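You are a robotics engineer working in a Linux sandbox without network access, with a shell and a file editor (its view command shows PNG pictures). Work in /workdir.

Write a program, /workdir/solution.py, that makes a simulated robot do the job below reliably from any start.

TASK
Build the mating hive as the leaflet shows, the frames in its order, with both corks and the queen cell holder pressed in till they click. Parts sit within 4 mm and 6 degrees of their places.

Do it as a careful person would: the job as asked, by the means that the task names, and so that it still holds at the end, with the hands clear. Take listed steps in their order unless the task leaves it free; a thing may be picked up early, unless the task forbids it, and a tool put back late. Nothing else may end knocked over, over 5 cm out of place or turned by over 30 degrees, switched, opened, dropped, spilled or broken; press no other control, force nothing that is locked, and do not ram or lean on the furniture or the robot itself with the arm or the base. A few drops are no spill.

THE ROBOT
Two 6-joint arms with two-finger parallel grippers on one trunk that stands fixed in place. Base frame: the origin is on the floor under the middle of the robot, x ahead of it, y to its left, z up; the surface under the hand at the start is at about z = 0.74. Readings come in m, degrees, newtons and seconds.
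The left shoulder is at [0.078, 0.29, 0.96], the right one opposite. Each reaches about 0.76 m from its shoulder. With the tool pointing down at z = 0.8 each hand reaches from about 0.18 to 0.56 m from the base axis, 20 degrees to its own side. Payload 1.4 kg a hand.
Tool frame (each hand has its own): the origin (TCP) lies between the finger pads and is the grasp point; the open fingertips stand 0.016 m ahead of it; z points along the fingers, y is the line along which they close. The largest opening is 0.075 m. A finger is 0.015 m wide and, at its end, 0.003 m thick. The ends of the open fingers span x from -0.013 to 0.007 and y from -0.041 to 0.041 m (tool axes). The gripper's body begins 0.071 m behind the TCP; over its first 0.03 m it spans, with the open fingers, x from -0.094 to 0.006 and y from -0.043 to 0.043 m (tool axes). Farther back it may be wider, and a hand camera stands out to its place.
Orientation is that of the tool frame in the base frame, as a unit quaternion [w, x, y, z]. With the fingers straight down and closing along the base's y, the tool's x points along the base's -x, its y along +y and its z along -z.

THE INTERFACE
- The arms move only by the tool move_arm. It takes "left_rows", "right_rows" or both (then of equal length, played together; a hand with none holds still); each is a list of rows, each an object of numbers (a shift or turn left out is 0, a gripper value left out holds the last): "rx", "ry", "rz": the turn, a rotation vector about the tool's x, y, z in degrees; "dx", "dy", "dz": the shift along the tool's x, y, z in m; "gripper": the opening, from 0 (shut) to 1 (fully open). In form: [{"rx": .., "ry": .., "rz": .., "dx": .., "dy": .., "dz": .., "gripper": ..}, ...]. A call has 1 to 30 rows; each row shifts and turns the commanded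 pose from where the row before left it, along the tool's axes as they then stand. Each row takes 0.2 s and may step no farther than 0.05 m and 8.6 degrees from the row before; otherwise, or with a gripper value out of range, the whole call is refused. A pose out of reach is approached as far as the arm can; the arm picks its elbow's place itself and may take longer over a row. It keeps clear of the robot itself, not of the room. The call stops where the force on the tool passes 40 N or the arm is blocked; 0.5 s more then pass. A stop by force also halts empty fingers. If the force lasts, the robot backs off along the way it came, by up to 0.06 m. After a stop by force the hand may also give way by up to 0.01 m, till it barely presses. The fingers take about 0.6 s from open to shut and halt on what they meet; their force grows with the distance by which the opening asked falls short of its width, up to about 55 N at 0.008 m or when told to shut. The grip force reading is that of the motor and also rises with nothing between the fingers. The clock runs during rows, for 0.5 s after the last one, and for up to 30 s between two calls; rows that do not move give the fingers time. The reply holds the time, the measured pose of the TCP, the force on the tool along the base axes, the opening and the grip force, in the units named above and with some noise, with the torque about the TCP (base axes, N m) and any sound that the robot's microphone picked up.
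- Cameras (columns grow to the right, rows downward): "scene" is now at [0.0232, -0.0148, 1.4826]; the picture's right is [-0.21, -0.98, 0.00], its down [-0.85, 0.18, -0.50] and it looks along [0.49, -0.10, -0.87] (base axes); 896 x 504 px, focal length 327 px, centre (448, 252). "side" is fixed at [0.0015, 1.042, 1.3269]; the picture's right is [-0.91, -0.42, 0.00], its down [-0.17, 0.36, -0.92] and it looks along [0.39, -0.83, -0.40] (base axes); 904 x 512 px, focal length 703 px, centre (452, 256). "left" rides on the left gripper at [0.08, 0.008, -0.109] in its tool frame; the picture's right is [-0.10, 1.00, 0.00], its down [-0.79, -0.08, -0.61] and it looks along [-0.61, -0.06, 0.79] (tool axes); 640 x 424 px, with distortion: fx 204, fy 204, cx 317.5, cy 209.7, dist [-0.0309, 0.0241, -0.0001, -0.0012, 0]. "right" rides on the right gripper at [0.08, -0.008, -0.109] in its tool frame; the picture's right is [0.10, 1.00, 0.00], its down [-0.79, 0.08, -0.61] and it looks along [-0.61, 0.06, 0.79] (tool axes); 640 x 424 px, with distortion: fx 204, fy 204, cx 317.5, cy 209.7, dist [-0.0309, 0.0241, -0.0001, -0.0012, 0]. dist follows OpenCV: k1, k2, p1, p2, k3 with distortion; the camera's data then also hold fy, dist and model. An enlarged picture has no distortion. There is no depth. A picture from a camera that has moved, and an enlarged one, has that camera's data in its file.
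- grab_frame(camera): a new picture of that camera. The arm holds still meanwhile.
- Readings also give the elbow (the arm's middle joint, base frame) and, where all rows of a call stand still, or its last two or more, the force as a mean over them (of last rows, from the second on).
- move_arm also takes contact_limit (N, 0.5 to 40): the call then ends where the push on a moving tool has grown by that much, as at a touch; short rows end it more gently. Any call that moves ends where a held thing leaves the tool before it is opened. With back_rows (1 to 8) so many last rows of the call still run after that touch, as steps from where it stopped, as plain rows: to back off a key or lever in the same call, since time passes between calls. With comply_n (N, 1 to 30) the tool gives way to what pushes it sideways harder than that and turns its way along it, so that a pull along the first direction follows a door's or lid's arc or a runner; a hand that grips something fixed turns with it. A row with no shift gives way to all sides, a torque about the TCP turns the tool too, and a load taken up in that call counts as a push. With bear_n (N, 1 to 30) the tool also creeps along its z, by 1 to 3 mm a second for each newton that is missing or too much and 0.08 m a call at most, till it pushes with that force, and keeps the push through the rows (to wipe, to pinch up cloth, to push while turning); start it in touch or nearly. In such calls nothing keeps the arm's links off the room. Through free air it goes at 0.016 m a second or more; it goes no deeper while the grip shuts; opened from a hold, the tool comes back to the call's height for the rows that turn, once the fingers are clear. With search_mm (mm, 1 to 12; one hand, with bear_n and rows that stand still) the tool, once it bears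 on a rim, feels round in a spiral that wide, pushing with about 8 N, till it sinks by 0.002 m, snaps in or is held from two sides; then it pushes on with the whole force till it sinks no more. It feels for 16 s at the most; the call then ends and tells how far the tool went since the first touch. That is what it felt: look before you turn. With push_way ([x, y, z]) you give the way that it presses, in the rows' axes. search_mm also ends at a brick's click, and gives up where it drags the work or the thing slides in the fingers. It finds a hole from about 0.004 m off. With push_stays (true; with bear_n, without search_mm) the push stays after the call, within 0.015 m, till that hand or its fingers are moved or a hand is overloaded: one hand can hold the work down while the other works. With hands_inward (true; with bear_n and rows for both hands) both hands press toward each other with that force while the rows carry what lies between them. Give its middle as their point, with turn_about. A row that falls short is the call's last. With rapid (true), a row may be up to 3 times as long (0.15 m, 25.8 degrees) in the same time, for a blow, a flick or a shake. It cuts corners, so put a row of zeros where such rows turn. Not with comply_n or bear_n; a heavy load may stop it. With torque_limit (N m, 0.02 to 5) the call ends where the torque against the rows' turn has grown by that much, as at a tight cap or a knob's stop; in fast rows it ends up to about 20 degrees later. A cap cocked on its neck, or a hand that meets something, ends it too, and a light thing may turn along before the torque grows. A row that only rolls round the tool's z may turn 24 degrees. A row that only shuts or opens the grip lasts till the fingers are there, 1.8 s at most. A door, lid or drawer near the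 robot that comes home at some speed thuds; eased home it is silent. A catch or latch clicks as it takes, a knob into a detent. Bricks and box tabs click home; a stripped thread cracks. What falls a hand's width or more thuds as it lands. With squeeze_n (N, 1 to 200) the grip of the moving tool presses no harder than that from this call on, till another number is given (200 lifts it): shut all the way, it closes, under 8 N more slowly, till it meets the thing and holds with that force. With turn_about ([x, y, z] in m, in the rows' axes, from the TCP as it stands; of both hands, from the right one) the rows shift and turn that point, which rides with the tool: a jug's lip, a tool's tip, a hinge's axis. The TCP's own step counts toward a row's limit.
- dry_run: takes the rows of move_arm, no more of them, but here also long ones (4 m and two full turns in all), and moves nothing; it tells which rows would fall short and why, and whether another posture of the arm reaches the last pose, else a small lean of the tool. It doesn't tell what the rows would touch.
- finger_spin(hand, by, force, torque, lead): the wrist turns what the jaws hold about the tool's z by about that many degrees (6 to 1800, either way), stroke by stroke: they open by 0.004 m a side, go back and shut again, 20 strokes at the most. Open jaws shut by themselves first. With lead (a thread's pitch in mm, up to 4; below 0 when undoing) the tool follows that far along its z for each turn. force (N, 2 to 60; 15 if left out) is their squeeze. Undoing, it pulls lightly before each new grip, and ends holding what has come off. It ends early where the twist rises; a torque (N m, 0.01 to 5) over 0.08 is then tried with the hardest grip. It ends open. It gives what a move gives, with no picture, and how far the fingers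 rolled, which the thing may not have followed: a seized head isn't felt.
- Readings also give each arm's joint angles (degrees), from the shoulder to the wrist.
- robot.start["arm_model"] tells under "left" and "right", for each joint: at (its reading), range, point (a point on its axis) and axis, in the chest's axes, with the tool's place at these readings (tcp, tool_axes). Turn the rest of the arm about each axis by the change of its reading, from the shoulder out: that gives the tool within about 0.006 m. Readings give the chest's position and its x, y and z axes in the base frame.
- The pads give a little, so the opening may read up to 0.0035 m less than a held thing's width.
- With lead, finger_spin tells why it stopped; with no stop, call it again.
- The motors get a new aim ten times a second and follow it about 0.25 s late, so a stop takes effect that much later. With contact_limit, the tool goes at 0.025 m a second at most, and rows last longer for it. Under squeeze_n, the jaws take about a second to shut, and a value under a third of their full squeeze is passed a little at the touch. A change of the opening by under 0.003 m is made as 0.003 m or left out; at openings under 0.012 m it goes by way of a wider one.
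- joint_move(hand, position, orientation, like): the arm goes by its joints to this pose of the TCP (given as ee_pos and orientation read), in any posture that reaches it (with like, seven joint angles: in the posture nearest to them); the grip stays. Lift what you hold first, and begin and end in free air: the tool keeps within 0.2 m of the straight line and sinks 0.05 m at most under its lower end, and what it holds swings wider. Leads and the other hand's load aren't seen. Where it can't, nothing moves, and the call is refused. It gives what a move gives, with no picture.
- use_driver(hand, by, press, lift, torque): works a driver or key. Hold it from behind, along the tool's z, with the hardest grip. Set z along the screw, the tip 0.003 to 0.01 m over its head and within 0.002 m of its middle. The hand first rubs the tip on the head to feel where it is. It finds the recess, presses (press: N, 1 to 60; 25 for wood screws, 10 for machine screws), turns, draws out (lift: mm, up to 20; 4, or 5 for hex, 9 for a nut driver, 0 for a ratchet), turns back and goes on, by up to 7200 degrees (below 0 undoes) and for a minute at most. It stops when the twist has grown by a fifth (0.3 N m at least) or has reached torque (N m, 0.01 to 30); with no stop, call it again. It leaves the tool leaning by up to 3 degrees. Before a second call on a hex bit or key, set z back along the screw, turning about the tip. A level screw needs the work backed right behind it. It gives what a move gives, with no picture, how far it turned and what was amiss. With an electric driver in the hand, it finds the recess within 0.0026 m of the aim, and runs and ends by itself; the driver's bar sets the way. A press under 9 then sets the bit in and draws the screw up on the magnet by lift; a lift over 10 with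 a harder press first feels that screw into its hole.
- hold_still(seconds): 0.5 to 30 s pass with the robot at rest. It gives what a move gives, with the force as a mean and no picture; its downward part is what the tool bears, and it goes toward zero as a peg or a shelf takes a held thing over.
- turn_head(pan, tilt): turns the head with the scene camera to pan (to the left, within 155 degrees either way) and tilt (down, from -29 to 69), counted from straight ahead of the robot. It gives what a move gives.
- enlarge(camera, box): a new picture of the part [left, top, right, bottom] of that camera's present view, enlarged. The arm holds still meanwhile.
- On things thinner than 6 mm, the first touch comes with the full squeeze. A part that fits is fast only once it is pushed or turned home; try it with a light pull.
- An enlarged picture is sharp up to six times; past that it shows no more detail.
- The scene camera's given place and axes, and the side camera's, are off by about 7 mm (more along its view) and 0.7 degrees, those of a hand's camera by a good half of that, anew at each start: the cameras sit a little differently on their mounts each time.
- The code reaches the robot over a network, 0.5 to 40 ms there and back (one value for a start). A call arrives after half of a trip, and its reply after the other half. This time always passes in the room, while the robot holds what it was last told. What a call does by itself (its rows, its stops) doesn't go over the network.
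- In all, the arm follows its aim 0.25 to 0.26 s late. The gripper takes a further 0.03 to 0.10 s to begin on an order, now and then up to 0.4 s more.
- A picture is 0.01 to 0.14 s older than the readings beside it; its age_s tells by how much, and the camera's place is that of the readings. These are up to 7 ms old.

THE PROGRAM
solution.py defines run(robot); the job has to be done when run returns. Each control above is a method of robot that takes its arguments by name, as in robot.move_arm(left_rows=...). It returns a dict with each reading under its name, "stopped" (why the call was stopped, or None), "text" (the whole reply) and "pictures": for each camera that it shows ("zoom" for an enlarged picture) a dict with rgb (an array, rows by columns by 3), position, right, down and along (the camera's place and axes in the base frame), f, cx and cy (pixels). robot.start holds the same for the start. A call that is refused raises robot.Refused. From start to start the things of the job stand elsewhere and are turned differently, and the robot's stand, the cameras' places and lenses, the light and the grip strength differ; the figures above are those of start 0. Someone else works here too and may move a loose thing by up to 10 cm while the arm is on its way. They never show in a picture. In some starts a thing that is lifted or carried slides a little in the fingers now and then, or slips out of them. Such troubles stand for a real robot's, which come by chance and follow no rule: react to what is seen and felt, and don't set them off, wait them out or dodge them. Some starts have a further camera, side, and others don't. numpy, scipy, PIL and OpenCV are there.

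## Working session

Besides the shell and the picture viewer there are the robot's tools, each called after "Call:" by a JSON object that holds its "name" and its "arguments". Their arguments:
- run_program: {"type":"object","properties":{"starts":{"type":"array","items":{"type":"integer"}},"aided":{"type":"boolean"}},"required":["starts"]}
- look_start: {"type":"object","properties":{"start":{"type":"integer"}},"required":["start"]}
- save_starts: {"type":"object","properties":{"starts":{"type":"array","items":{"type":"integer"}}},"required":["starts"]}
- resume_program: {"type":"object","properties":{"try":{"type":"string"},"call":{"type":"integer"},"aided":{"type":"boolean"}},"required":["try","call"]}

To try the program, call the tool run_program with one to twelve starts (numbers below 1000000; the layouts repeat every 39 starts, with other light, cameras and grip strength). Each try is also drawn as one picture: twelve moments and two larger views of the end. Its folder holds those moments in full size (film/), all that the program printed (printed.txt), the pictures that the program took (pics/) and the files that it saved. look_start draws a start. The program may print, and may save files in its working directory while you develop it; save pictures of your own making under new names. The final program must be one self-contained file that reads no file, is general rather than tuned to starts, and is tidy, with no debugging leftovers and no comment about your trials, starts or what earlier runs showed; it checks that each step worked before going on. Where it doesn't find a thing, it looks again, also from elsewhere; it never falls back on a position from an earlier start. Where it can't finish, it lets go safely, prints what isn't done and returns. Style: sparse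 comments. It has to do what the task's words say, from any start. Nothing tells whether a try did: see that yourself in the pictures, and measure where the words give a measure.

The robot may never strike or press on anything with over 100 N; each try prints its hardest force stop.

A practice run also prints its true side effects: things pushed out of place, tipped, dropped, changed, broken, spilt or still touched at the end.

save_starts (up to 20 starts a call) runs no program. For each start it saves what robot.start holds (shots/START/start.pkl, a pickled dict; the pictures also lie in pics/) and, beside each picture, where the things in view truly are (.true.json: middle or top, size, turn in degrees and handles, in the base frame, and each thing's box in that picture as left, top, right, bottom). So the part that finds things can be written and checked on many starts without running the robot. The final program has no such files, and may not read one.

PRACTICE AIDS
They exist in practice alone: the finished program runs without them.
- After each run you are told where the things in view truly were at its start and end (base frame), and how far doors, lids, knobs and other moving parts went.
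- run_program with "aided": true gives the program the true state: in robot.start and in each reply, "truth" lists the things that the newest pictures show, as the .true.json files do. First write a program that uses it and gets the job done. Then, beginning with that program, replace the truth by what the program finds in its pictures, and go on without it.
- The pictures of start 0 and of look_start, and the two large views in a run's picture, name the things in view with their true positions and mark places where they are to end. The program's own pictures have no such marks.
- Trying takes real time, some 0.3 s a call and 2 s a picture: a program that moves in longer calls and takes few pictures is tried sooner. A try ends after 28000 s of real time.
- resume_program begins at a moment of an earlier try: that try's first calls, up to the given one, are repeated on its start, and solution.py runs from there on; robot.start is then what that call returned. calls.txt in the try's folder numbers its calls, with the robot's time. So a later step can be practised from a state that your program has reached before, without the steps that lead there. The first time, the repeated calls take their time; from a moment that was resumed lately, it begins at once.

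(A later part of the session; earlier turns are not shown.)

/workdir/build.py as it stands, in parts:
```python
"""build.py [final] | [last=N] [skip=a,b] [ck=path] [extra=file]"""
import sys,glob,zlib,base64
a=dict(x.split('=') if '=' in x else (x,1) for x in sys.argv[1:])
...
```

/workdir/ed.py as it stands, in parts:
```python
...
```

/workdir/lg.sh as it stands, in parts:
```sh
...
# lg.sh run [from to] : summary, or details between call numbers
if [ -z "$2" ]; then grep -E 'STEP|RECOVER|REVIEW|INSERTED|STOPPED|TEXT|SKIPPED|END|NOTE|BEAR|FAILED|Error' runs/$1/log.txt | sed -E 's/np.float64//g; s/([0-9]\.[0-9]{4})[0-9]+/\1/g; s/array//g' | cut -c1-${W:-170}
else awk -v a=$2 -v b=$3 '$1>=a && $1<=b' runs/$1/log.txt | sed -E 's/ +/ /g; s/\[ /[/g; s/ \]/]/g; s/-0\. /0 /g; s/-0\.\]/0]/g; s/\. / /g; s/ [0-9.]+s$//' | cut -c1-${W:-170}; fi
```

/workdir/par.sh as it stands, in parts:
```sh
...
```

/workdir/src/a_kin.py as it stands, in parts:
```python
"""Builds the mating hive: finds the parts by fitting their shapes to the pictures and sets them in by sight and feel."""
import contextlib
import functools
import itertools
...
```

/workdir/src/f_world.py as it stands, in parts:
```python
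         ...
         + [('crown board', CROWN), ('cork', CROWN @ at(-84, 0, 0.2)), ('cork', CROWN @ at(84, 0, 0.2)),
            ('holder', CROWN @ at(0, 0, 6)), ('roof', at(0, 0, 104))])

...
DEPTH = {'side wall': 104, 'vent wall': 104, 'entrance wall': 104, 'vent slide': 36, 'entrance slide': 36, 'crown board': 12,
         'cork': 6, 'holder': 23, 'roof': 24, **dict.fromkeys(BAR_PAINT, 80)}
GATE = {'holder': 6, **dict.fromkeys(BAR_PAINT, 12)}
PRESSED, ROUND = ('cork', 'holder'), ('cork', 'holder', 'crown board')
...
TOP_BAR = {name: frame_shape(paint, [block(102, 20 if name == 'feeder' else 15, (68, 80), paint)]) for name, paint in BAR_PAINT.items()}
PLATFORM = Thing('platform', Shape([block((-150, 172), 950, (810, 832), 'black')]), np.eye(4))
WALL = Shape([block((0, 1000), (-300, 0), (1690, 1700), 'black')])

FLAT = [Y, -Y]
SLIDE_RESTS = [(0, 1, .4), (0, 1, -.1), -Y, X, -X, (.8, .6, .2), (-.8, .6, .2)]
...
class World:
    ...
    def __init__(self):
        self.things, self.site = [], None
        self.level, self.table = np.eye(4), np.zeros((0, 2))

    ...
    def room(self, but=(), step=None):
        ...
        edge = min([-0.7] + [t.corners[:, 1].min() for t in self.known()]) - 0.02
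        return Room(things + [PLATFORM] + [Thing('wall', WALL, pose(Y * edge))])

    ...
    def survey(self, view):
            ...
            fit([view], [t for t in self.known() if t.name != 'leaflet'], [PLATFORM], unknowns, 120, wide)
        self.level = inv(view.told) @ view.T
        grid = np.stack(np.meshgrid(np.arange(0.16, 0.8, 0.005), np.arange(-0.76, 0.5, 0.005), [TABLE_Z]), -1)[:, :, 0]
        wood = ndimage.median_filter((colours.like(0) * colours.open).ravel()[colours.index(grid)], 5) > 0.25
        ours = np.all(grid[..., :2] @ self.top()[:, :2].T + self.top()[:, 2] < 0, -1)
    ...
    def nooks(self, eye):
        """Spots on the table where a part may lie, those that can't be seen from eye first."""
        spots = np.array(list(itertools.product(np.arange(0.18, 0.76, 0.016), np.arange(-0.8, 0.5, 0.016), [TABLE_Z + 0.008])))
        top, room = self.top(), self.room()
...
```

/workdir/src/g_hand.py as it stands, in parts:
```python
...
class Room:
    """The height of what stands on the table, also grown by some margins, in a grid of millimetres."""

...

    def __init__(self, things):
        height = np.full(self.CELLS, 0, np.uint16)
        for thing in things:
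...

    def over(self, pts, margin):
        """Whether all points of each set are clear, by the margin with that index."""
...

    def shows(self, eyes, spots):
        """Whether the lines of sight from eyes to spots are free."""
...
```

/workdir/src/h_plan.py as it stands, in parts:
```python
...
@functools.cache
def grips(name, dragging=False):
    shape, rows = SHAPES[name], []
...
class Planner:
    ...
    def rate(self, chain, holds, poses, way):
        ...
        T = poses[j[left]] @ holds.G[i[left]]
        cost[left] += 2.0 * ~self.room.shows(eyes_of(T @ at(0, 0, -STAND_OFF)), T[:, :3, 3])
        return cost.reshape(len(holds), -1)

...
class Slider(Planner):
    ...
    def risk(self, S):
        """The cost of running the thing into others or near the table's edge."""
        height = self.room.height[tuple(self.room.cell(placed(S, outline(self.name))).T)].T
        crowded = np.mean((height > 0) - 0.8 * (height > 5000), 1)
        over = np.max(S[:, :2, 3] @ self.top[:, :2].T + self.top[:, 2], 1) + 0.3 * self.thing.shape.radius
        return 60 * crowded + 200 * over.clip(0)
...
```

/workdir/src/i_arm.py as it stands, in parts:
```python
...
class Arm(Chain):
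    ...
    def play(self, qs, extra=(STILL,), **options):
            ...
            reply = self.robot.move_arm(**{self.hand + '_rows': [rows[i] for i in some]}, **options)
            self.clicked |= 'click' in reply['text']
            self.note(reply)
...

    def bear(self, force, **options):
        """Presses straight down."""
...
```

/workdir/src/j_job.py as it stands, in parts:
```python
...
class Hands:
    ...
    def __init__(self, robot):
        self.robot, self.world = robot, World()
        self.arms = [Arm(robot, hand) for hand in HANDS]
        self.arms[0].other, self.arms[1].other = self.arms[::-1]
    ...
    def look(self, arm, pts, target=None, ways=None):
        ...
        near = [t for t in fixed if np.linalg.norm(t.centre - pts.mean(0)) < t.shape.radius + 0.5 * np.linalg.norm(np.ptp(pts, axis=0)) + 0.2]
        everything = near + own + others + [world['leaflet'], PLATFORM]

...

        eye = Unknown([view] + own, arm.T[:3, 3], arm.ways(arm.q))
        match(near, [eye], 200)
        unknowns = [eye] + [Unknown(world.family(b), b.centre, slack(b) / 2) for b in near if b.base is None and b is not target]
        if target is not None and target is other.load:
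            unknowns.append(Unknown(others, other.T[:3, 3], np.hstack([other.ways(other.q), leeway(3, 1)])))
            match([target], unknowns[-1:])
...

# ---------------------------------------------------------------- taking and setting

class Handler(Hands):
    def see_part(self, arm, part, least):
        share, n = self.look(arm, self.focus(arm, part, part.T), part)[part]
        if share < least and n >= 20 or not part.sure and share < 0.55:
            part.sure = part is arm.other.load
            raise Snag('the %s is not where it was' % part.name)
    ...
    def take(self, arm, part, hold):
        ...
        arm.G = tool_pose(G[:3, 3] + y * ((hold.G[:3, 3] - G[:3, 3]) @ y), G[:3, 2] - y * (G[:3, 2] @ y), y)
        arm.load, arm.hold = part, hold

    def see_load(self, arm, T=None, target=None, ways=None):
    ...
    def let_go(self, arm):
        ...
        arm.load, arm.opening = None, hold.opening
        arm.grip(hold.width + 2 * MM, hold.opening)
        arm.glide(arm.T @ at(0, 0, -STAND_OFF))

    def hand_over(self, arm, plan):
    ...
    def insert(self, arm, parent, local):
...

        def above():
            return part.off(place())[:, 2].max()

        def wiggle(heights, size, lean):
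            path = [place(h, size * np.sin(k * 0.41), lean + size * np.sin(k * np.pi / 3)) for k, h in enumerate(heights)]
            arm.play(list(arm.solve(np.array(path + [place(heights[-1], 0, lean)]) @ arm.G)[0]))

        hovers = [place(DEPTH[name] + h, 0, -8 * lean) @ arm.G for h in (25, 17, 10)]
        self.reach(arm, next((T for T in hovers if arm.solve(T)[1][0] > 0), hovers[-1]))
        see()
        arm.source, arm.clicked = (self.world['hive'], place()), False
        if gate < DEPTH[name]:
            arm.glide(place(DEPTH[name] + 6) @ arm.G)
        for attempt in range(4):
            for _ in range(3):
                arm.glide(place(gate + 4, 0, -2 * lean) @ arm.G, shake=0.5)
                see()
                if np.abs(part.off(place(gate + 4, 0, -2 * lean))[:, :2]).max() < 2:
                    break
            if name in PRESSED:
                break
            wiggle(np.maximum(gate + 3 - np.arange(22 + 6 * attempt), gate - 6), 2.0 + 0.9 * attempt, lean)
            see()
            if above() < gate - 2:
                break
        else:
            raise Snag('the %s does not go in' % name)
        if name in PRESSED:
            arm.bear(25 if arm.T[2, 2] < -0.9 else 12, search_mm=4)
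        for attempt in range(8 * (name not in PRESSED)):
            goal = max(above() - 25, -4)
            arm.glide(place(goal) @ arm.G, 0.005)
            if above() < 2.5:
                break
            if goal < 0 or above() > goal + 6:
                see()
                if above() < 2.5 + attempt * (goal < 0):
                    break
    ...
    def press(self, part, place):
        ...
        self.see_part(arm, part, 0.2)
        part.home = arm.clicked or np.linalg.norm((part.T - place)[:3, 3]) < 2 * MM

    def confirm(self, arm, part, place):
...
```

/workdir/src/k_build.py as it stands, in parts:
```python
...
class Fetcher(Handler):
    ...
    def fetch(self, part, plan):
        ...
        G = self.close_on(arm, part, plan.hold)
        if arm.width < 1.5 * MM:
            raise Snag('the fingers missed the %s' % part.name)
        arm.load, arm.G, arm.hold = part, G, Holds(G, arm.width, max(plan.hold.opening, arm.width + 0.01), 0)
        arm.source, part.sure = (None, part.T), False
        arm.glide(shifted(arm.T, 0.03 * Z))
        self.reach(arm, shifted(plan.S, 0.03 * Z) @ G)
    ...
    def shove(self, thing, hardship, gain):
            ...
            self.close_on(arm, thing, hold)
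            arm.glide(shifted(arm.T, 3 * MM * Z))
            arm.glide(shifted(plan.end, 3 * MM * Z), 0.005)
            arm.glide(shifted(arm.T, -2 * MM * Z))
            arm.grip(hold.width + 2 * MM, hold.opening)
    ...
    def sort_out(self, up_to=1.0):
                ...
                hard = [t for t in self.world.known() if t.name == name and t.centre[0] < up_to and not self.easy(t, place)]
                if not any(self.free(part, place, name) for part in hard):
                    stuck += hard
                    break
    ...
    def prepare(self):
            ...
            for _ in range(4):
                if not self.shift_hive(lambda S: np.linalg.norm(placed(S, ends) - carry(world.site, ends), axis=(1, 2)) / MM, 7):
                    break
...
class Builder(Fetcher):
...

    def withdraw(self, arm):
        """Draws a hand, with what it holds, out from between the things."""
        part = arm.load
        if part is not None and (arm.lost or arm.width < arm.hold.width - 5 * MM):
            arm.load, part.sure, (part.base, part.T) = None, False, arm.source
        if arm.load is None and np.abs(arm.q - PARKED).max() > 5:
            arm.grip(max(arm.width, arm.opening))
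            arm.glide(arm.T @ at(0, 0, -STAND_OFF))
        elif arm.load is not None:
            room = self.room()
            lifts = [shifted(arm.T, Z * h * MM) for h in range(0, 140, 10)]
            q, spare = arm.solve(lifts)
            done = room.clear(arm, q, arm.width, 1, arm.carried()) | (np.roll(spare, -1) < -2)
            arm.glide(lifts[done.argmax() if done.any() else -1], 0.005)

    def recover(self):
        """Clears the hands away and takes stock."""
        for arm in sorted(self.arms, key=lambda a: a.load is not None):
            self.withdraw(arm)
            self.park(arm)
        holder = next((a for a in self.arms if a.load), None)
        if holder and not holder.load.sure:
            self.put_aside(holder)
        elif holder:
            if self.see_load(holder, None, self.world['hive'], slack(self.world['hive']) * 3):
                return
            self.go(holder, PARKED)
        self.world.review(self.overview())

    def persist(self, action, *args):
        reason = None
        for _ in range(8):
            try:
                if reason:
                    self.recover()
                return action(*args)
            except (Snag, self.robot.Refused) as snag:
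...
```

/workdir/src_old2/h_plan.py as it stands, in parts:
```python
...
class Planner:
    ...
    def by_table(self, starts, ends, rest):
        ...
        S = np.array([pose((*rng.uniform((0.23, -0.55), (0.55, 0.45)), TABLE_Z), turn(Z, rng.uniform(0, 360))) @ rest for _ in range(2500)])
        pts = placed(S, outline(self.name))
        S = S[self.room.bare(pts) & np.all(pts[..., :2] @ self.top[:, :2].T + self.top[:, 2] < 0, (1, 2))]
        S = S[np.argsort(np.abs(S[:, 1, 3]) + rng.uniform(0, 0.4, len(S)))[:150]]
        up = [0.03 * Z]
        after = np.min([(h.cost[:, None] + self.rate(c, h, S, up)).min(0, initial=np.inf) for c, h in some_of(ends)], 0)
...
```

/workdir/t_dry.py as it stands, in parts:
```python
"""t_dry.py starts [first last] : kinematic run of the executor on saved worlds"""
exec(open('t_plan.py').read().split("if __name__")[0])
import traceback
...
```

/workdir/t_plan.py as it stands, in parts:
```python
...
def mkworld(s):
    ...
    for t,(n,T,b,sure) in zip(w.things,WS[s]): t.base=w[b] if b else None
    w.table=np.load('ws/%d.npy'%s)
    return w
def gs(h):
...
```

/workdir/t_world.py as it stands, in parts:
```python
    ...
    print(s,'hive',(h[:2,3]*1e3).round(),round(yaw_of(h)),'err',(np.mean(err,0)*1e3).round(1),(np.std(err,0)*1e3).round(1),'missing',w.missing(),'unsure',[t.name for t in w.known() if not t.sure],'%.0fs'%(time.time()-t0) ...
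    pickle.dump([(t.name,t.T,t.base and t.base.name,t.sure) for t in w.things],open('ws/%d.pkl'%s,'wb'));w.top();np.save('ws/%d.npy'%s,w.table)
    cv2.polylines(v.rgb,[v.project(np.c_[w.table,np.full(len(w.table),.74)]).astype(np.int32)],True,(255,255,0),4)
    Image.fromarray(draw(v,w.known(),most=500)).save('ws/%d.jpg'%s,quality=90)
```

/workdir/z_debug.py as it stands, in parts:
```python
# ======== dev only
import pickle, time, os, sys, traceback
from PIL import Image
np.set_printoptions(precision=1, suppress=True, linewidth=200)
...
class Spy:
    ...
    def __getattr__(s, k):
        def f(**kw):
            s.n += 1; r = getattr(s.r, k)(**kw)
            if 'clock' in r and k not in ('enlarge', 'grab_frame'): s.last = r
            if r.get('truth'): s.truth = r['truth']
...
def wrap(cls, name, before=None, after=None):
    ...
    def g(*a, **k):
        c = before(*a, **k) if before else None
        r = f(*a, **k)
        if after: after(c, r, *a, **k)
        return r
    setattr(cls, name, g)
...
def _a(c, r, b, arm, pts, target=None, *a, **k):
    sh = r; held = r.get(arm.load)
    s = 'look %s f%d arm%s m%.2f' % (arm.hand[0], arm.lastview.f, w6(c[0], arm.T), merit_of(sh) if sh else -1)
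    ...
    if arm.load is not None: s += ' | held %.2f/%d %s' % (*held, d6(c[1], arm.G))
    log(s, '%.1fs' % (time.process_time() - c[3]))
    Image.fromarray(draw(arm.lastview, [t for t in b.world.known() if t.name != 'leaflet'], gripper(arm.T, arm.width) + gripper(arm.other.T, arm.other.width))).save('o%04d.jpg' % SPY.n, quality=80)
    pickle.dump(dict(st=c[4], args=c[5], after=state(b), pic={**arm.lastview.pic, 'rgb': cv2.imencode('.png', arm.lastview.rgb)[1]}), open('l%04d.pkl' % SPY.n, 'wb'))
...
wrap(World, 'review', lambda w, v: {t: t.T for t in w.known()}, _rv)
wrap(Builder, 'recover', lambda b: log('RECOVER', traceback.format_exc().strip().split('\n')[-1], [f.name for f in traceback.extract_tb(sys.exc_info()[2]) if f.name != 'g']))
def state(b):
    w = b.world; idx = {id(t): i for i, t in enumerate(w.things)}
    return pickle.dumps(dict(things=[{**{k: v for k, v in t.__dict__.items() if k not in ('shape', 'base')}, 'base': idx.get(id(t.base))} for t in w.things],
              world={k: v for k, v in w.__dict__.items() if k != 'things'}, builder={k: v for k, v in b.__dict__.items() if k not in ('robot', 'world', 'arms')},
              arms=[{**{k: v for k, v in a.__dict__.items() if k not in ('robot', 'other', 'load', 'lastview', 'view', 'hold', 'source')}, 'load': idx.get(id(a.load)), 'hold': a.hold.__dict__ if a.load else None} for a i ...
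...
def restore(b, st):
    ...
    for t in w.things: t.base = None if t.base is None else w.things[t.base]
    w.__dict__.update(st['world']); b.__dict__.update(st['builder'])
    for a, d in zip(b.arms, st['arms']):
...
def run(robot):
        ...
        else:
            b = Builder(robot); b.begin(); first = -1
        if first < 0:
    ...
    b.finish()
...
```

```bash
cd /workdir; cat > e3.py <<'EOF'
from ed import *
import re
sub('a','import contextlib\n','import collections\nimport contextlib\n')
# platform
sub('f',"PLATFORM = Thing('platform', Shape([block((-150, 172), 950, (810, 832), 'black')]), np.eye(4))\n","")
sub('f',"WALL = Shape([block((0, 1000), (-300, 0), (1690, 1700), 'black')])\n","WALL = Shape([block((0, 1000), (-300, 0), (1690, 1700), 'black')])\nPLATFORM = Shape([block((-150, 166), 910, (800, 857), 'black')])\n")
sub('f',"        self.things, self.site = [], None\n","        self.things, self.site, self.platform = [], None, Thing('platform', PLATFORM, np.eye(4))\n")
sub('f',"Room(things + [PLATFORM] + [Thing('wall', WALL, pose(Y * edge))])","Room(things + [Thing('wall', WALL, pose(Y * edge))], self.platform.T)")
s=open('src/f_world.py').read().replace('[PLATFORM]','[self.platform]');open('src/f_world.py','w').write(s)
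sub('f',"        self.level = inv(view.told) @ view.T\n","        self.level = inv(view.told) @ view.T\n        fit([view], [self.platform], self.known(), [Unknown([self.platform], PLATFORM.high * (1, 0, 1), leeway((7, 0, 0), (0, 0, 0.7)))])\n")
sub('f',"np.arange(0.18, 0.76, 0.016)","np.arange(0.15, 0.76, 0.016)")
sub('j',"[world['leaflet'], PLATFORM]","[world['leaflet'], world.platform]")
sub('g',"    def __init__(self, things):\n        height","    def __init__(self, things, platform=at(-500)):\n        self.platform = platform\n        height")
sub('g','''"""The height of what stands on the table, also grown by some margins, in a grid of millimetres."""''','''"""The robot's platform, and the height of what stands on the table, also grown by some margins, in a grid of millimetres."""''')
between('g','    def over(self','    def shows','''    def ahead(self, pts):
        """How far points are in front of the platform."""
        front = self.platform[:3, 0]
        return pts @ front - (self.platform[:3, 3] @ front + PLATFORM.high[0])

    def over(self, pts, margin):
        """Whether all points of each set are clear, by the margin with that index."""
        c, z = self.cell(pts), pts[..., 2]
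        beside = np.maximum(self.ahead(pts), np.maximum(z - PLATFORM.high[2], PLATFORM.low[2] - z)) > np.take(self.MARGINS, margin) * MM
        return np.all(beside & ((z - TABLE_Z) * 1e4 > self.maps[margin, c[..., 0], c[..., 1]]), -1)

    def bare(self, pts):
        c = self.cell(pts)
        return np.all((self.maps[2, c[..., 0], c[..., 1]] == 10 * self.MARGINS[2]) & (self.ahead(pts) > 0.03), -1)

''')
sub('h','''        height = self.room.height[tuple(self.room.cell(placed(S, outline(self.name))).T)].T
        crowded = np.mean((height > 0) - 0.8 * (height > 5000), 1)
''','''        pts = placed(S, outline(self.name))
        height = self.room.height[tuple(self.room.cell(pts).T)].T
        crowded = np.mean((height > 0) - 0.8 * (height > 5000) + (self.room.ahead(pts) < 0.01), 1)
''')
sub('h','''        cost[left] += 2.0 * ~self.room.shows(eyes_of(T @ at(0, 0, -STAND_OFF)), T[:, :3, 3])
''','''        eyes = eyes_of(T @ at(0, 0, -STAND_OFF))
        cost[left] += 2.0 * ~self.room.shows(eyes, T[:, :3, 3]) + 8.0 * (eyes[:, 2] < T[:, 2, 3] + 0.01)
''')
# roof
sub('f',"('roof', at(0, 0, 104))","('roof', at(0, 0, 118))")
sub('f',"'roof': 24,","'roof': 25,")
sub('f',"GATE = {'holder': 6, ","GATE = {'holder': 6, 'roof': 10, ")
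# arm
sub('i',"self.clicked |= 'click' in reply['text']","self.clicked |= 'snap' in reply['text'] or 'click' in reply['text']")
between('i','    def bear(self','    def grip','''    def back_off(self):
        """Draws the tool back along its fingers, and leans it where the arm's reach asks for that."""
        Ts = [self.T @ at(0, 0, -STAND_OFF * share) @ turn(Y, lean) for share in (1, 0.5) for lean in (0, -5, 5, -10, 10, -18, 18)]
        reached = self.solve(Ts)[1] > -1
        if reached.any():
            self.glide(Ts[reached.argmax()])

    def bear(self, force):
        """Presses straight down."""
        self.play([], [STILL] * 12, bear_n=force, push_way=(-self.T[2, :3]).tolist())
        self.aim = self.q

''')
# look
sub('j',"        self.robot, self.world = robot, World()\n","        self.robot, self.world, self.tried = robot, World(), collections.Counter()\n")
between('j',"        eye = Unknown([view] + own, arm.T","        if target is not None and target is other.load:\n            other.learn",'''        def seek(things, members, pivot, ways, most):
            """Fits within the usual leeway or, where that fits badly, within a wider one. Returns the unknown and its widening."""
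            usual, wide = Unknown(members, pivot, ways), Unknown(members, pivot, 3 * ways)
            merit = merit_of(match(things, [usual], most))
            if merit < 0.45 and merit_of(match(things, [wide], most)) > max(merit + 0.15, 0.55):
                return wide, 3
            usual.set(usual.x)
            return usual, 1

        before = [(t, t.T) for t in fixed + own + others]
        eye, surprise = seek(near, [view] + own, arm.T[:3, 3], arm.ways(arm.q), 200)
        unknowns = [eye] + [Unknown(world.family(b), b.centre, slack(b) / 2) for b in near if b.base is None and b is not target]
        if target is not None and target is other.load:
            unknowns.append(seek([target], others, other.T[:3, 3], np.hstack([other.ways(other.q), leeway(3, 1)]), 500)[0])
        elif target is not None:
            for u in unknowns:
                u.leave(target)
            ways = slack(target) if ways is None else ways
            kin = [t for t in world.family(target) if t not in own] if target.base is None else [target]
            seek(kin, kin, target.centre, ways, 500)
            unknowns.append(Unknown(kin, target.centre, ways / 2))
        shares = match(near + [target] * (target is not None and target not in near), unknowns, wide=False)
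        if merit_of(shares) < 0.25 and shares.get(target, [0])[0] < 0.4:
            view.T, eye.doubt = arm.T @ arm.eye, eye.ways @ eye.ways.T
            for thing, T in before:
                thing.T = T
        arm.doubt = arm.doubt * surprise ** 2
        if arm.load is not None and arm.load.sure:
            part, tool = arm.load, own[2].T
            ways = leeway((1.5, 0.4, 1.5), (0.7, 3, 0.7), tool) if part.name in PRESSED else leeway((3, 0.4, 3), (0.7, 4, 0.7), tool)
            ways = np.hstack([ways, leeway(0, (0, 0, 3 * (part.name in ROUND)), part.T)])
            shares.update(match([part], [seek([part], [part], tool[:3, 3], ways, 700)[0]], 700, False))
            arm.G = inv(part.T) @ tool
''')
sub('j',"        arm.load, arm.hold = part, hold\n","        arm.load, arm.hold, arm.clicked = part, hold, False\n")
sub('j',"        arm.grip(hold.width + 2 * MM, hold.opening)\n        arm.glide(arm.T @ at(0, 0, -STAND_OFF))\n","        arm.grip(hold.width + 2 * MM, hold.opening)\n        arm.back_off()\n")
sub('k',"        arm.glide(arm.T @ at(0, 0, -STAND_OFF))\n        self.world.review","        arm.back_off()\n        self.world.review")
between('j','        def above():','        for attempt in range(8 * (name','''        def above():
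            heights = part.off(place())[:, 2]
            return heights.mean() - 0.4 if name in PRESSED else heights.max()

        def follow(path):
            arm.play(list(arm.solve(np.array(path) @ arm.G)[0]))

        def wiggle(heights, size, lean):
            path = [place(h, size * np.sin(k * 0.41), lean + size * np.sin(k * np.pi / 3)) for k, h in enumerate(heights)]
            follow(path + [place(heights[-1], 0, lean)])

        def tilt_in(s):
            stops = [place(gate + h, s * x, s * y) @ turn(X, s * roll) @ turn(Y, -s * pitch) for h, roll, pitch, x, y in CORNER_BY_CORNER]
            follow([blend(a, b, k / 4) for a, b in zip(stops, stops[1:]) for k in (1, 2, 3, 4)])

        hovers = [place(DEPTH[name] + h, 0, -8 * lean) @ arm.G for h in (25, 17, 10)]
        self.reach(arm, next((T for T in hovers if arm.solve(T)[1][0] > 0), hovers[-1]), 0.4)
        see()
        arm.source = self.world['hive'], place()
        if gate < DEPTH[name]:
            arm.glide(place(DEPTH[name] + 6) @ arm.G)
        for attempt in range(4):
            for _ in range(3):
                arm.glide(place(gate + 4, 0, -2 * lean) @ arm.G, shake=0.5)
                see()
                if np.abs(part.off(place(gate + 4, 0, -2 * lean))[:, :2]).max() < 2:
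                    break
            if name == 'crown board' and attempt % 2 == 0:
                tilt_in((1 - attempt) * -np.sign(arm.G[0, 3]))
            else:
                wiggle(np.maximum(gate + 3 - np.arange(22 + 6 * attempt), gate - 6 - 2 * (name in PRESSED)), 2.0 + 0.9 * attempt, lean)
            see()
            if above() < gate - 2 or arm.clicked and name in PRESSED:
                break
        else:
            raise Snag('the %s does not go in' % name)
''')
sub('j','''# ---------------------------------------------------------------- taking and setting
''','''# ---------------------------------------------------------------- taking and setting

# The crown board goes down between the posts one corner after the other: height over the posts, roll, pitch and offsets.
CORNER_BY_CORNER = ((4, 0, 0, 0, 0), (10, 4.9, 2, 3, 3), (2.75, 4.9, 2, 3, 3), (2.75, 4.9, 2, 3, -3), (-0.75, 0, 2, 3, -2.5),
                    (-0.75, 0, 2, -3.5, 3), (-3.75, 4.9, 1.45, -3, 2.5), (-3.75, 4.9, 1.45, -3, -3), (-8.5, 0, 0.8, -2, -2), (-12, 0, 0, 0, 0))

''')
sub('j',"        part.home = arm.clicked or np.linalg.norm((part.T - place)[:3, 3]) < 2 * MM\n","        self.tried[part] += 1\n        part.home = arm.clicked or self.tried[part] > 1 and np.linalg.norm((part.T - place)[:3, 3]) < 2 * MM\n")
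# fetch
sub('k','''        if arm.width < 1.5 * MM:
            raise Snag('the fingers missed the %s' % part.name)
''','''        self.tried[part.name] += 1
        square = any(abs(arm.width / MM + 0.8 - width) < 1.5 for _, _, width, _, _ in SPOTS[part.name])
        if arm.width < 1.5 * MM or not square and self.tried[part.name] % 3:
            raise Snag('the fingers have no sound hold of the %s' % part.name)
''')
sub('k',"        arm.source, part.sure = (None, part.T), False\n","        arm.source, arm.clicked, part.sure = (None, part.T), False, False\n")
sub('k','''            arm.glide(shifted(arm.T, 3 * MM * Z))
            arm.glide(shifted(plan.end, 3 * MM * Z), 0.005)
''','''            end = shifted(plan.end, 3 * MM * Z)
            arm.glide(shifted(arm.T, 3 * MM * Z))
            arm.glide(end, 0.005)
            arm.glide(shifted(end, ((end - arm.T)[:3, 3] * (0.8, 0.8, 0)).clip(-0.01, 0.01)), 0.004)
''')
sub('k',"/ MM, 7):","/ MM, 12):")
sub('k','''                if not any(self.free(part, place, name) for part in hard):
''','''                self.tried['sort', name] += bool(hard)
                if self.tried['sort', name] > 7 or not any(self.free(part, place, name) for part in hard):
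''')
between('k','    def withdraw','    def persist','''    def withdraw(self, arm):
        """Draws a hand, with what it holds, out from between the things."""
        part = arm.load
        if part is not None and (arm.lost or arm.width < arm.hold.width - 5 * MM):
            arm.load, part.sure, (part.base, part.T) = None, False, arm.source
        elif part is not None and part.name in PRESSED and arm.clicked:
            (part.base, part.T), part.home = arm.source, True
            return self.let_go(arm)
        if arm.load is None and np.abs(arm.q - PARKED).max() > 5:
            arm.grip(max(arm.width, arm.opening))
            arm.back_off()
        elif arm.load is not None:
            lifts = [shifted(arm.T, Z * h * MM) for h in range(0, 140, 10)]
            q, spare = arm.solve(lifts)
            done = self.room().clear(arm, q, arm.width, 1, arm.carried()) | (np.r_[spare[1:], -9] < -2)
            if done.argmax():
                arm.glide(lifts[done.argmax()], 0.005)

    def recover(self):
        """Clears the hands away and takes stock."""
        for arm in sorted(self.arms, key=lambda a: a.load is not None):
            self.withdraw(arm)
            self.park(arm)
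        hive, holder = self.world['hive'], next((a for a in self.arms if a.load), None)
        if holder and not holder.load.sure:
            self.put_aside(holder)
        elif holder:
            if self.see_load(holder, None, hive):
                return
            self.go(holder, PARKED)
        before = hive.T
        self.world.review(self.overview())
        if gap(before, hive.T)[0] > 0.02:
            self.first_place = hive.T @ inv(before) @ self.first_place

''')
EOF
python3 e3.py; cat dev2.py; cat t_col.py | head -20; grep -n "PLATFORM" src/* z_debug.py t_look.py dev2.py | cut -c1-150
```

```text
import glob
for f in sorted(glob.glob('src/[a-x]_*.py')): exec(compile(open(f).read(),f,'exec'))
exec(open('dev.py').read())
exec(open('t_mos.py').read().split('if __name__')[0])
NAME={'frame feeder':'feeder','dark comb frame':'dark frame','wax sheet frame':'wax frame','dummy board':'dummy','hive roof':'roof'}
def truth(s):
    d=json.load(open('shots/%d/pics/000_scene.true.json'%s))['things'];out=[]
    for t in d:
        n=NAME.get(t['name'],t['name'])
        if 'slide' in n: continue
        sh=SHAPES[n];yaw=t['yaw']
        if 'frame' in n or n in('dummy',): yaw+=90
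        if n=='feeder' and t['centre'][2]>0.785: yaw+=90
        elif n=='feeder': yaw+=90
        out.append(Thing(n,sh,pose(t['centre'])@turn(Z,yaw)@pose(-sh.centre)))
    return out
HIVE={0:(541,-143,-90),}
if __name__=='__main__':
  st={}
  for s in range(10):
    v=mos(s);T=truth(s)
    u=Unknown([v],v.T[:3,3],leeway(7,0.7));sh=fit([v],T,[],[u],most=200)
    print(s,u.ways@u.x*[1e3,1e3,1e3,57,57,57],np.round([x[0] for x in sh.values()],1))
src/f_world.py:55:PLATFORM = Shape([block((-150, 166), 910, (800, 857), 'black')])
src/f_world.py:84:        self.things, self.site, self.platform = [], None, Thing('platform', PLATFORM, np.eye(4))
src/f_world.py:145:        fit([view], [self.platform], self.known(), [Unknown([self.platform], PLATFORM.high * (1, 0, 1), leeway((7, 0, 0), (0, 0, 0.
src/g_hand.py:115:        return pts @ front - (self.platform[:3, 3] @ front + PLATFORM.high[0])
src/g_hand.py:120:        beside = np.maximum(self.ahead(pts), np.maximum(z - PLATFORM.high[2], PLATFORM.low[2] - z)) > np.take(self.MARGINS, margin) 
```

```bash
cd /workdir; cat > e4.py <<'EOF'
from ed import *
z='z_debug.py'
sub(z,"""        c = before(*a, **k) if before else None
        r = f(*a, **k)
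        if after: after(c, r, *a, **k)
""","""        try: c = before(*a, **k) if before else None
        except Exception as e: log('DEBUGERR', name, repr(e)); c = None
        r = f(*a, **k)
        try:
            if after: after(c, r, *a, **k)
        except Exception as e: log('DEBUGERR', name, repr(e))
""")
sub(z,"held = r.get(arm.load)","held = r.get(arm.load, (0, 0))")
sub(z,"    log(s, '%.1fs' % (time.process_time() - c[3]))\n","    bad = ['%s %.2f/%d' % (t.name, *v) for t, v in sh.items() if v[0] < 0.3 and v[1] >= 40 and t is not target and t is not arm.load]\n    log(s, *(['BAD'] + bad if bad else []), '%.1fs' % (time.process_time() - c[3]))\n")
between(z,"wrap(Builder, 'recover'","def state(b)","""wrap(Builder, 'recover', lambda b: log('RECOVER'))
def _sn(s, *a):
    Exception.__init__(s, *a); log('SNAG', *a, [f.name for f in traceback.extract_stack() if f.name not in ('g', '_sn', 'persist')][-5:])
Snag.__init__ = _sn
""")
sub(z,"world={k: v for k, v in w.__dict__.items() if k != 'things'}, builder={k: v for k, v in b.__dict__.items() if k not in ('robot', 'world', 'arms')},",
 "platform=w.platform.T, world={k: v for k, v in w.__dict__.items() if k not in ('things', 'platform')}, builder={k: v for k, v in b.__dict__.items() if k not in ('robot', 'world', 'arms', 'tried')},")
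sub(z,"    w.__dict__.update(st['world']);","    w.platform.T = st.get('platform', np.eye(4)); w.__dict__.update(st['world']);")
sub(z,"            s.n += 1; r = getattr(s.r, k)(**kw)\n","""            if time.time() - T00 > CAP: raise TimeoutError
            s.n += 1
            try: r = getattr(s.r, k)(**kw)
            except s.Refused as e: log('SNAG REFUSED', k, str(e)[:200]); raise
""")
sub(z,"    b.finish()\n","    if time.time() - T00 < CAP: b.finish()\n")
sub(z,"b = Builder(robot); b.begin(); first = -1","b = Builder(robot); b.begin(); first = -1; log('platform', w6(np.eye(4), b.world.platform.T), [a.shift * 1e3 for a in b.arms])")
sub('build.py',"    import pickle\n    s+='PER","    s+='CAP=%s\\n'%a.get('cap',5400)\n    import pickle\n    s+='PER")
sub('lg.sh',"'STEP|RECOVER|","'STEP|SNAG|DEBUGERR|")
sub('t_world.py',"w.top();np.save","pickle.dump(w.platform.T,open('ws/%d.plat'%s,'wb'));print('   platform',w.platform.T[:3,3]*1e3,yaw_of(w.platform.T));w.top();np.save")
sub('t_world.py',"draw(v,w.known(),most=500)","draw(v,w.known()+[w.platform],most=500)")
sub('t_plan.py',"    w.table=np.load('ws/%d.npy'%s)\n","    w.table=np.load('ws/%d.npy'%s);w.platform.T=pickle.load(open('ws/%d.plat'%s,'rb'))\n")
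EOF
python3 e4.py; time ./par.sh t_world.py 0,1,2,3,4,5,6,7,8,9 10,11,12,13,14,15,16,17,18,19
```

```text
0 hive [539 -133] -90 err [2.1 -6.5 -0 ] [2 0.8 0.1] missing [] unsure [] 10s
 platform [-3.87 -1.26 0 ] 0.4339022898419144
1 hive [439 -180] -90 err [2 -10 -0] [0.6 0.1 0.2] missing [] unsure [] 12s
 platform [-4.62 -0.38 0 ] 0.1303888229102583
2 hive [492 -142] -90 err [-2.6 1.5 -0 ] [0.5 0.3 0.1] missing [] unsure [] 13s
 platform [-0.23 0.29 0 ] -0.09921332426789604
3 hive [446 -146] -90 err [-5 5.9 -0 ] [0.8 0.9 0.1] missing [] unsure [] 11s
 platform [1.2 0.06 0 ] -0.019809359930296283
4 hive [441 -251] -91 err [-4.7 9.5 -0 ] [3.9 1.9 0.1] missing [] unsure [] 11s
 platform [2.26 2.72 0 ] -0.9372416471957226
5 hive [493 -284] -89 err [0.1 -4.8 -0 ] [4 2 0.2] missing [] unsure [] 13s
 platform [-3.13 -2.52 0 ] 0.8687090817400658
6 hive [573 -192] -90 err [15.1 0.3 -0 ] [2.5 5.8 0.1] missing [] unsure [] 22s
 platform [-5.1 0.54 0 ] -0.18626734635627037
7 hive [490 -145] -90 err [-1.5 4.4 -0 ] [1.7 0.9 0.1] missing [] unsure [] 13s
 platform [-1.25 1.11 0 ] -0.38202426736830886
8 hive [440 -136] -89 err [2 -3.2 -0.1] [2.4 1.1 0.1] missing [] unsure [] 10s
 platform [-3.89 -1.57 0 ] 0.5420936495633062
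9 hive [605 -189] -90 err [-11.5 -1.6 -0 ] [2.8 1.1 0.1] missing [] unsure [] 11s
 platform [5.49 -0.7 0 ] 0.24185002519558818
10 hive [535 -194] -91 err [2.3 3.5 -0 ] [3.5 4.2 0.1] missing [] unsure [] 11s
 platform [-6.32 2.16 0 ] -0.7462281000819918
11 hive [446 -88] -90 err [-4.2 -2 -0.1] [1.4 0.7 0.2] missing [] unsure [] 9s
 platform [0.63 -0.56 0 ] 0.19239395024396808
12 hive [440 -137] -90 err [-0.3 -3.2 -0.1] [0.9 0.5 0.1] missing [] unsure [] 12s
 platform [-3.22 0.66 0 ] -0.22781722406538096
13 hive [441 -236] -89 err [1.2 -3.5 -0 ] [2.9 1 0.1] missing [] unsure [] 12s
 platform [-4.04 -1.79 0 ] 0.6176855662997395
14 hive [477 -205] -90 err [11.9 13.9 -0 ] [1.7 1.5 0.1] missing [] unsure [] 12s
 platform [13.18 1.35 0 ] -0.46642468911964147
15 hive [437 -80] -89 err [5.9 -9.6 -0.1] [3.9 1.4 0.2] missing [] unsure [] 9s
 platform [-6.73 -2.4 0 ] 0.828227521575511
16 hive [435 -144] -90 err [4.8 4 -0 ] [0.5 0.7 0.1] missing [] unsure [] 29s
 platform [-6.91 -0.35 0 ] 0.12111556175032352
17 hive [542 -181] -89 err [0.6 -8.1 -0 ] [2.8 1.1 0.2] missing [] unsure [] 11s
 platform [-2.71 -1.88 0 ] 0.6500280517750416
18 hive [443 -142] 90 err [-4.6 -0.9 -0.1] [2.1 6 0.1] missing ['holder'] unsure [] 15s
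 platform [2.16 0.98 0 ] -0.3386317686296318
19 hive [431 -251] -91 err [4.3 9.2 -0 ] [5.4 2.3 0.1] missing [] unsure [] 9s
 platform [-6.75 3.54 0 ] -1.2212148587696436
real	2m14.710s
user	4m6.732s
sys	0m13.955s
```

```bash
cd /workdir; python3 mont.py v/m.jpg 1 0.42 ws/14.jpg ws/18.jpg; python3 -c "
from PIL import Image; print(Image.open('v/m.jpg').size)"; grep -h "END" runs/014_start18/log.txt | cut -c1-200
```

```text
(1108, 830)
 329 END real 978s [('roof', array([ 502. , -509.8,  776.2])), ('hive', array([ 437.6, -210.9,  804.5]))]
```

View /workdir/v/m.jpg

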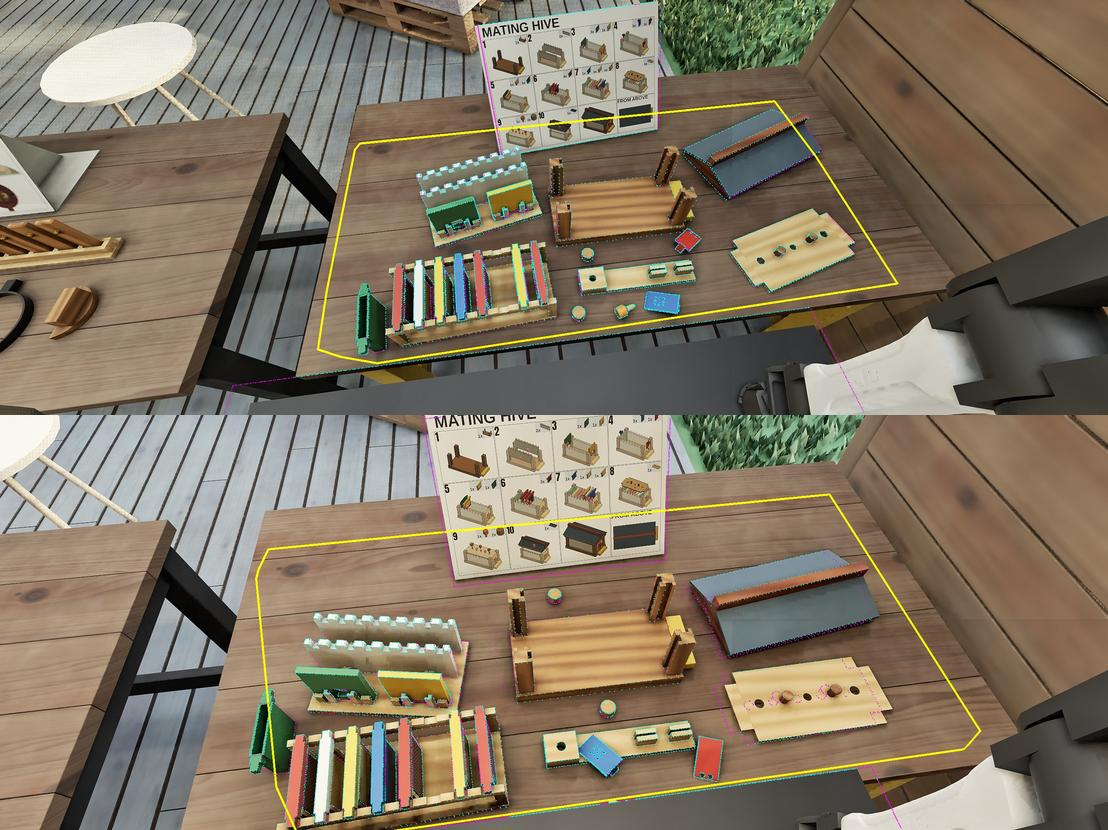

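```bash
cd /workdir; cat > t_hive.py <<'EOF'
exec(open('t_col.py').read().split('\nif __name__')[0])
_fit=fit
for s in map(int,sys.argv[1].split(',')):
    v=mos(s);w=World();colours=Colours(v,[w.platform]);out=[]
    for nm in ('roof','crown board','hive'):
        rows=[]
        for seed in range(6):
            rng=np.random.default_rng(seed);g=rests(nm)
            gs=sorted(propose(colours,g[0],rng,anywhere),key=lambda g:-g[0])
            r=[]
            for score,T in gs[:4]:
                things=[Thing(t.name,t.shape,T@t.T) for t in g[0]]
                centre,slack_=things[0].centre,max(3.0,70*things[0].shape.radius)
                ways=np.hstack([leeway((slack_,slack_,4.2),0,sight_axes(v,centre)),leeway(0,(.5,.5,4))])
                m=merit_of(fit([v],things,w.known()+[w.platform],[Unknown(things,centre,ways)],150))
                r.append((m+0.5*score,m,score,things))
            rows.append(max(r,key=lambda a:a[0]))
        best=max(rows,key=lambda a:a[0]);w.add(best[3]);colours.cover(w.known())
        out.append('%s '%nm[:4]+' '.join('%.2f%s'%(r[0],'*' if gap(r[3][0].T,best[3][0].T)[0]>0.01 or nm=='hive' and gap(r[3][0].T,best[3][0].T)[1]>10 else '') for r in rows)+' (%.2f %.2f)'%best[1:3])
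    print(s,' | '.join(out),round(yaw_of(w['hive'].T)),flush=True)
EOF
time ./par.sh t_hive.py 0,1,2,3,4,5,6,7,8,9 10,11,12,13,14,15,16,17,18,19
```

```text
0 roof 0.95 0.99 0.99 0.98 0.98 0.94 (0.67 0.65) | crow 1.14 1.12 1.13 1.12 1.14 1.14 (0.81 0.66) | hive 1.11 1.14 1.13 1.13 1.12 1.11 (0.81 0.66) -90
1 roof 1.20 1.21 1.22 1.19 1.21 1.22 (0.87 0.69) | crow 1.11 1.12 1.10 1.10 1.11 1.12 (0.82 0.60) | hive 1.13 1.13 1.12 1.12 1.09 0.94 (0.82 0.64) -90
2 roof 1.26 1.25 1.25 1.25 1.23 1.24 (0.89 0.74) | crow 1.18 1.16 1.17 1.19 1.17 1.17 (0.86 0.66) | hive 1.16 1.14 1.15 1.16 1.15 1.13 (0.81 0.70) -90
3 roof 0.93 0.93 0.92 0.92 0.91 0.92 (0.61 0.64) | crow 1.16 1.16 1.17 1.16 1.18 1.17 (0.87 0.61) | hive 1.15 1.13 1.17 1.16 1.10 1.10 (0.81 0.71) -90
4 roof 1.07 1.06 1.09 1.06 1.06 1.05 (0.75 0.69) | crow 0.91 0.92 0.93 0.91 0.91 0.93 (0.70 0.47) | hive 1.07 1.05 1.06 1.04 1.04 1.04 (0.75 0.64) -91
5 roof 1.07 1.10 1.07 1.09 1.08 1.11 (0.84 0.54) | crow 1.16 1.14 1.13 1.14 1.15 1.17 (0.85 0.63) | hive 1.13 1.09 1.13 1.11 1.11 1.12 (0.80 0.66) -89
6 roof 0.86 0.90 0.87 0.86 0.88 0.86 (0.59 0.63) | crow 1.05 1.15 0.89 0.96 1.15 1.03 (0.84 0.62) | hive 0.86 0.83 0.88 0.88 0.85 0.85 (0.55 0.65) -90
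7 roof 1.07 1.07 1.07 1.07 1.06 1.04 (0.76 0.63) | crow 1.18 1.20 1.15 1.17 1.18 1.17 (0.87 0.67) | hive 1.10 1.10 1.11 1.11 1.11 1.09 (0.78 0.67) -90
8 roof 1.06 1.02 1.02 1.05 1.03 1.03 (0.71 0.71) | crow 1.16 1.18 1.16 1.18 1.19 1.18 (0.88 0.63) | hive 1.16 1.17 1.16 1.15 1.14 1.14 (0.82 0.69) -89
9 roof 0.84 0.89 0.89 0.88 0.85 0.87 (0.60 0.59) | crow 1.08 1.08 0.87 1.04 1.11 1.09 (0.82 0.57) | hive 0.85* 1.01 0.77* 0.83* 0.65* 0.85* (0.72 0.58) -90
10 roof 0.89 0.91 0.90 0.88 0.89 0.88 (0.58 0.68) | crow 1.19 1.17 1.15 1.18 1.17 1.19 (0.90 0.60) | hive 0.90 0.85* 0.86* 0.87* 1.04 0.86* (0.71 0.64) -91
11 roof 1.02 1.06 1.05 1.04 1.04 1.03 (0.74 0.64) | crow 1.16 1.16 1.16 1.15 1.17 1.15 (0.87 0.60) | hive 1.15 1.11 1.15 1.13 1.13 1.12 (0.82 0.67) -90
12 roof 1.04 1.04 1.05 1.00 1.05 1.00 (0.70 0.70) | crow 1.17 1.17 1.19 1.19 1.19 1.19 (0.89 0.60) | hive 1.15 1.13 1.18 1.13 1.16 1.13 (0.82 0.71) -90
13 roof 1.01 1.03 1.04 1.01 1.04 0.99 (0.69 0.70) | crow 1.07 1.09 1.09 1.07 1.11 1.09 (0.81 0.59) | hive 1.07 1.05 1.08 1.05 1.05 1.05 (0.74 0.69) -90
14 roof 0.91 0.91 0.91 0.90 0.89 0.91 (0.58 0.67) | crow 1.19 1.16 1.15 1.16 1.19 1.17 (0.88 0.61) | hive 0.89 0.88 0.89 0.89 0.88 0.84* (0.54 0.69) -90
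15 roof 1.01 0.99 0.98 0.99 1.03 1.00 (0.71 0.63) | crow 1.20 1.16 1.16 1.17 1.20 1.18 (0.88 0.65) | hive 1.15 1.17 1.16 1.17 1.15 1.14 (0.83 0.67) -89
16 roof 1.09 1.10 1.11 1.11 1.08 1.10 (0.81 0.61) | crow 1.14 1.16 1.11 1.13 1.16 1.17 (0.85 0.65) | hive 1.17 1.17 1.17 1.17 1.13 1.15 (0.83 0.69) -90
17 roof 1.10 1.10 1.11 1.09 1.09 1.07 (0.79 0.64) | crow 1.15 1.15 1.15 1.17 1.14 1.15 (0.91 0.51) | hive 1.08 1.12 1.10 1.11 1.08 1.06 (0.80 0.62) -89
18 roof 0.89 0.90 0.91 0.89 0.90 0.88 (0.57 0.67) | crow 0.87 1.01 1.06 0.77* 0.92 0.86 (0.77 0.58) | hive 0.68* 0.79 0.73* 0.69 0.76 0.70 (0.49 0.60) -90
19 roof 1.05 0.98 1.07 1.06 1.05 1.08 (0.74 0.68) | crow 1.21 1.20 1.19 1.21 1.19 1.20 (0.91 0.61) | hive 1.10 0.83* 0.89 0.80* 1.13 1.06 (0.81 0.65) -92
real	1m5.930s
user	2m0.121s
sys	0m4.063s
```

```bash
cd /workdir; sed -i 's/ways=np.hstack(\[leeway((slack_,slack_,4.2),0,sight_axes(v,centre)),leeway(0,(.5,.5,4))\])/ways=np.hstack([leeway((slack_,slack_,10),0,sight_axes(v,centre)),leeway(0,(1.2,1.2,4))])/; s/r.append((m+0.5/m=merit_of(fit([v],things,w.known()+[w.platform],[Unknown(things,things[0].centre,ways*0.7)],150)) if m>0.2 else m\n                r.append((m+0.5/' t_hive.py; time ./par.sh t_hive.py 6,9,10,3 14,18,19,0
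```

```text
6 roof 0.98 1.06 0.87* 0.99 1.01 0.94 (0.74 0.63) | crow 1.19 1.17 1.17 1.15 1.17 1.16 (0.87 0.64) | hive 1.10 1.11 1.12 1.11 1.10 1.11 (0.79 0.65) -90
9 roof 1.06 1.09 1.08 1.09 1.07 1.05 (0.80 0.59) | crow 1.07 1.06 1.05 1.07 1.08 1.08 (0.79 0.57) | hive 1.08 1.05 1.08 1.09 1.09 1.07 (0.77 0.64) -90
10 roof 0.97 0.98 0.95 0.97 0.96 0.95 (0.64 0.68) | crow 1.12 1.11 1.11 1.10 1.13 1.11 (0.84 0.59) | hive 1.14 1.09 1.11 1.13 1.13 1.14 (0.81 0.66) -91
3 roof 1.00 1.00 1.00 0.97 0.98 0.98 (0.68 0.65) | crow 1.16 1.15 1.14 1.15 1.18 1.16 (0.87 0.62) | hive 1.18 1.14 1.19 1.17 1.17 1.16 (0.84 0.71) -90
14 roof 1.04 1.03 1.04 1.04 1.03 1.03 (0.71 0.67) | crow 1.16 1.16 1.17 1.16 1.19 1.19 (0.88 0.64) | hive 1.11 1.07 1.10 1.08 1.09 1.07 (0.75 0.72) -91
18 roof 1.08 1.09 1.09 1.06 1.10 1.08 (0.76 0.66) | crow 1.16 1.18 1.17 1.16 1.18 1.17 (0.88 0.60) | hive 1.10 1.10 1.09 1.10 1.06 1.07 (0.79 0.62) -90
19 roof 1.05 1.03 1.07 1.06 1.05 1.07 (0.73 0.69) | crow 1.19 1.19 1.19 1.20 1.19 1.18 (0.89 0.62) | hive 1.14 1.10 1.14 1.11 1.11 1.12 (0.79 0.70) -91
0 roof 0.96 0.99 0.99 0.98 0.99 0.95 (0.67 0.65) | crow 1.20 1.19 1.18 1.17 1.20 1.19 (0.88 0.66) | hive 1.12 1.15 1.14 1.14 1.14 1.12 (0.82 0.66) -90
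real	0m31.678s
user	0m57.804s
sys	0m2.683s
```

```bash
cd /workdir; cat > t_tmp.py <<'EOF'
exec(open('dev2.py').read())
for r in sorted(glob.glob('runs/01[34]_*')):
    s=int(r.split('start')[1]); f=r+'/ck_-1.pkl'
    if not os.path.exists(f): continue
    st=pickle.loads(pickle.load(open(f,'rb'))['st'])
    W=[Thing(d['name'],SHAPES[d['name']],d['T']) for d in st['things']]
    err=np.median([min((o.centre-t.centre for o in W if o.name==t.name),key=np.linalg.norm,default=np.ones(3)) for t in truth(s)],0)
    print(r,(err*1e3).round(1),[(a['error'][12:15]*1e3).round(1) for a in st['arms']])
EOF
python3 t_tmp.py | sed -E 's/array//g; s/ +/ /g'
```

```text
Traceback (most recent call last):
  File "/workdir/t_tmp.py", line 7, in <module>
    err=np.median([min((o.centre-t.centre for o in W if o.name==t.name),key=np.linalg.norm,default=np.ones(3)) for t in truth(s)],0)
                                                                                                                        ^^^^^
NameError: name 'truth' is not defined
```

```bash
cd /workdir; sed -i "1s/.*/exec(open('t_col.py').read().split('\\\\nif __name__')[0])/" t_tmp.py; python3 t_tmp.py | sed -E 's/array//g; s/ +/ /g'
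```

```text
runs/014_start0 [-2.7 6.1 0. ] [([-9.1, 2.4, -5.4]), ([3. , 5.7, 2.4])]
runs/014_start15 [-7.5 8.9 0. ] [([-1. , 9.2, 0.8]), ([11. , 1. , 5.7])]
runs/014_start17 [-1.2 7.5 0. ] [([-2.7, 2.1, 0.2]), ([3.3, 1.1, 1.5])]
runs/014_start18 [ 5.1 -1.2 0. ] [([-2.9, -2.7, -2.7]), ([-3.4, 1.2, -2.6])]
runs/014_start2 [ 2.2 -1.1 0. ] [([ 2.4, -4.7, 2.4]), ([2.2, 0.9, 1.3])]
runs/014_start3 [ 5.4 -6.7 0. ] [([ 3.2, -6. , 2.3]), ([ 0.7, -3.7, -1.5])]
runs/014_start5 [-1.4 4.4 0. ] [([4.6, 1. , 4.2]), ([1.9, 1.9, 0.9])]
runs/014_start6 [-15.2 -0.4 0. ] [([-6. , 2.2, -0.4]), ([-6.4, 2.4, -0.8])]
runs/014_start8 [-2.7 2.3 0. ] [([-6.3, 1. , -1.7]), ([ 8.2, -1.1, 4.4])]
runs/014_start9 [12.1 3.1 -0. ] [([2.4, 0.5, 0.3]), ([17.6, 1.6, 9.3])]
```

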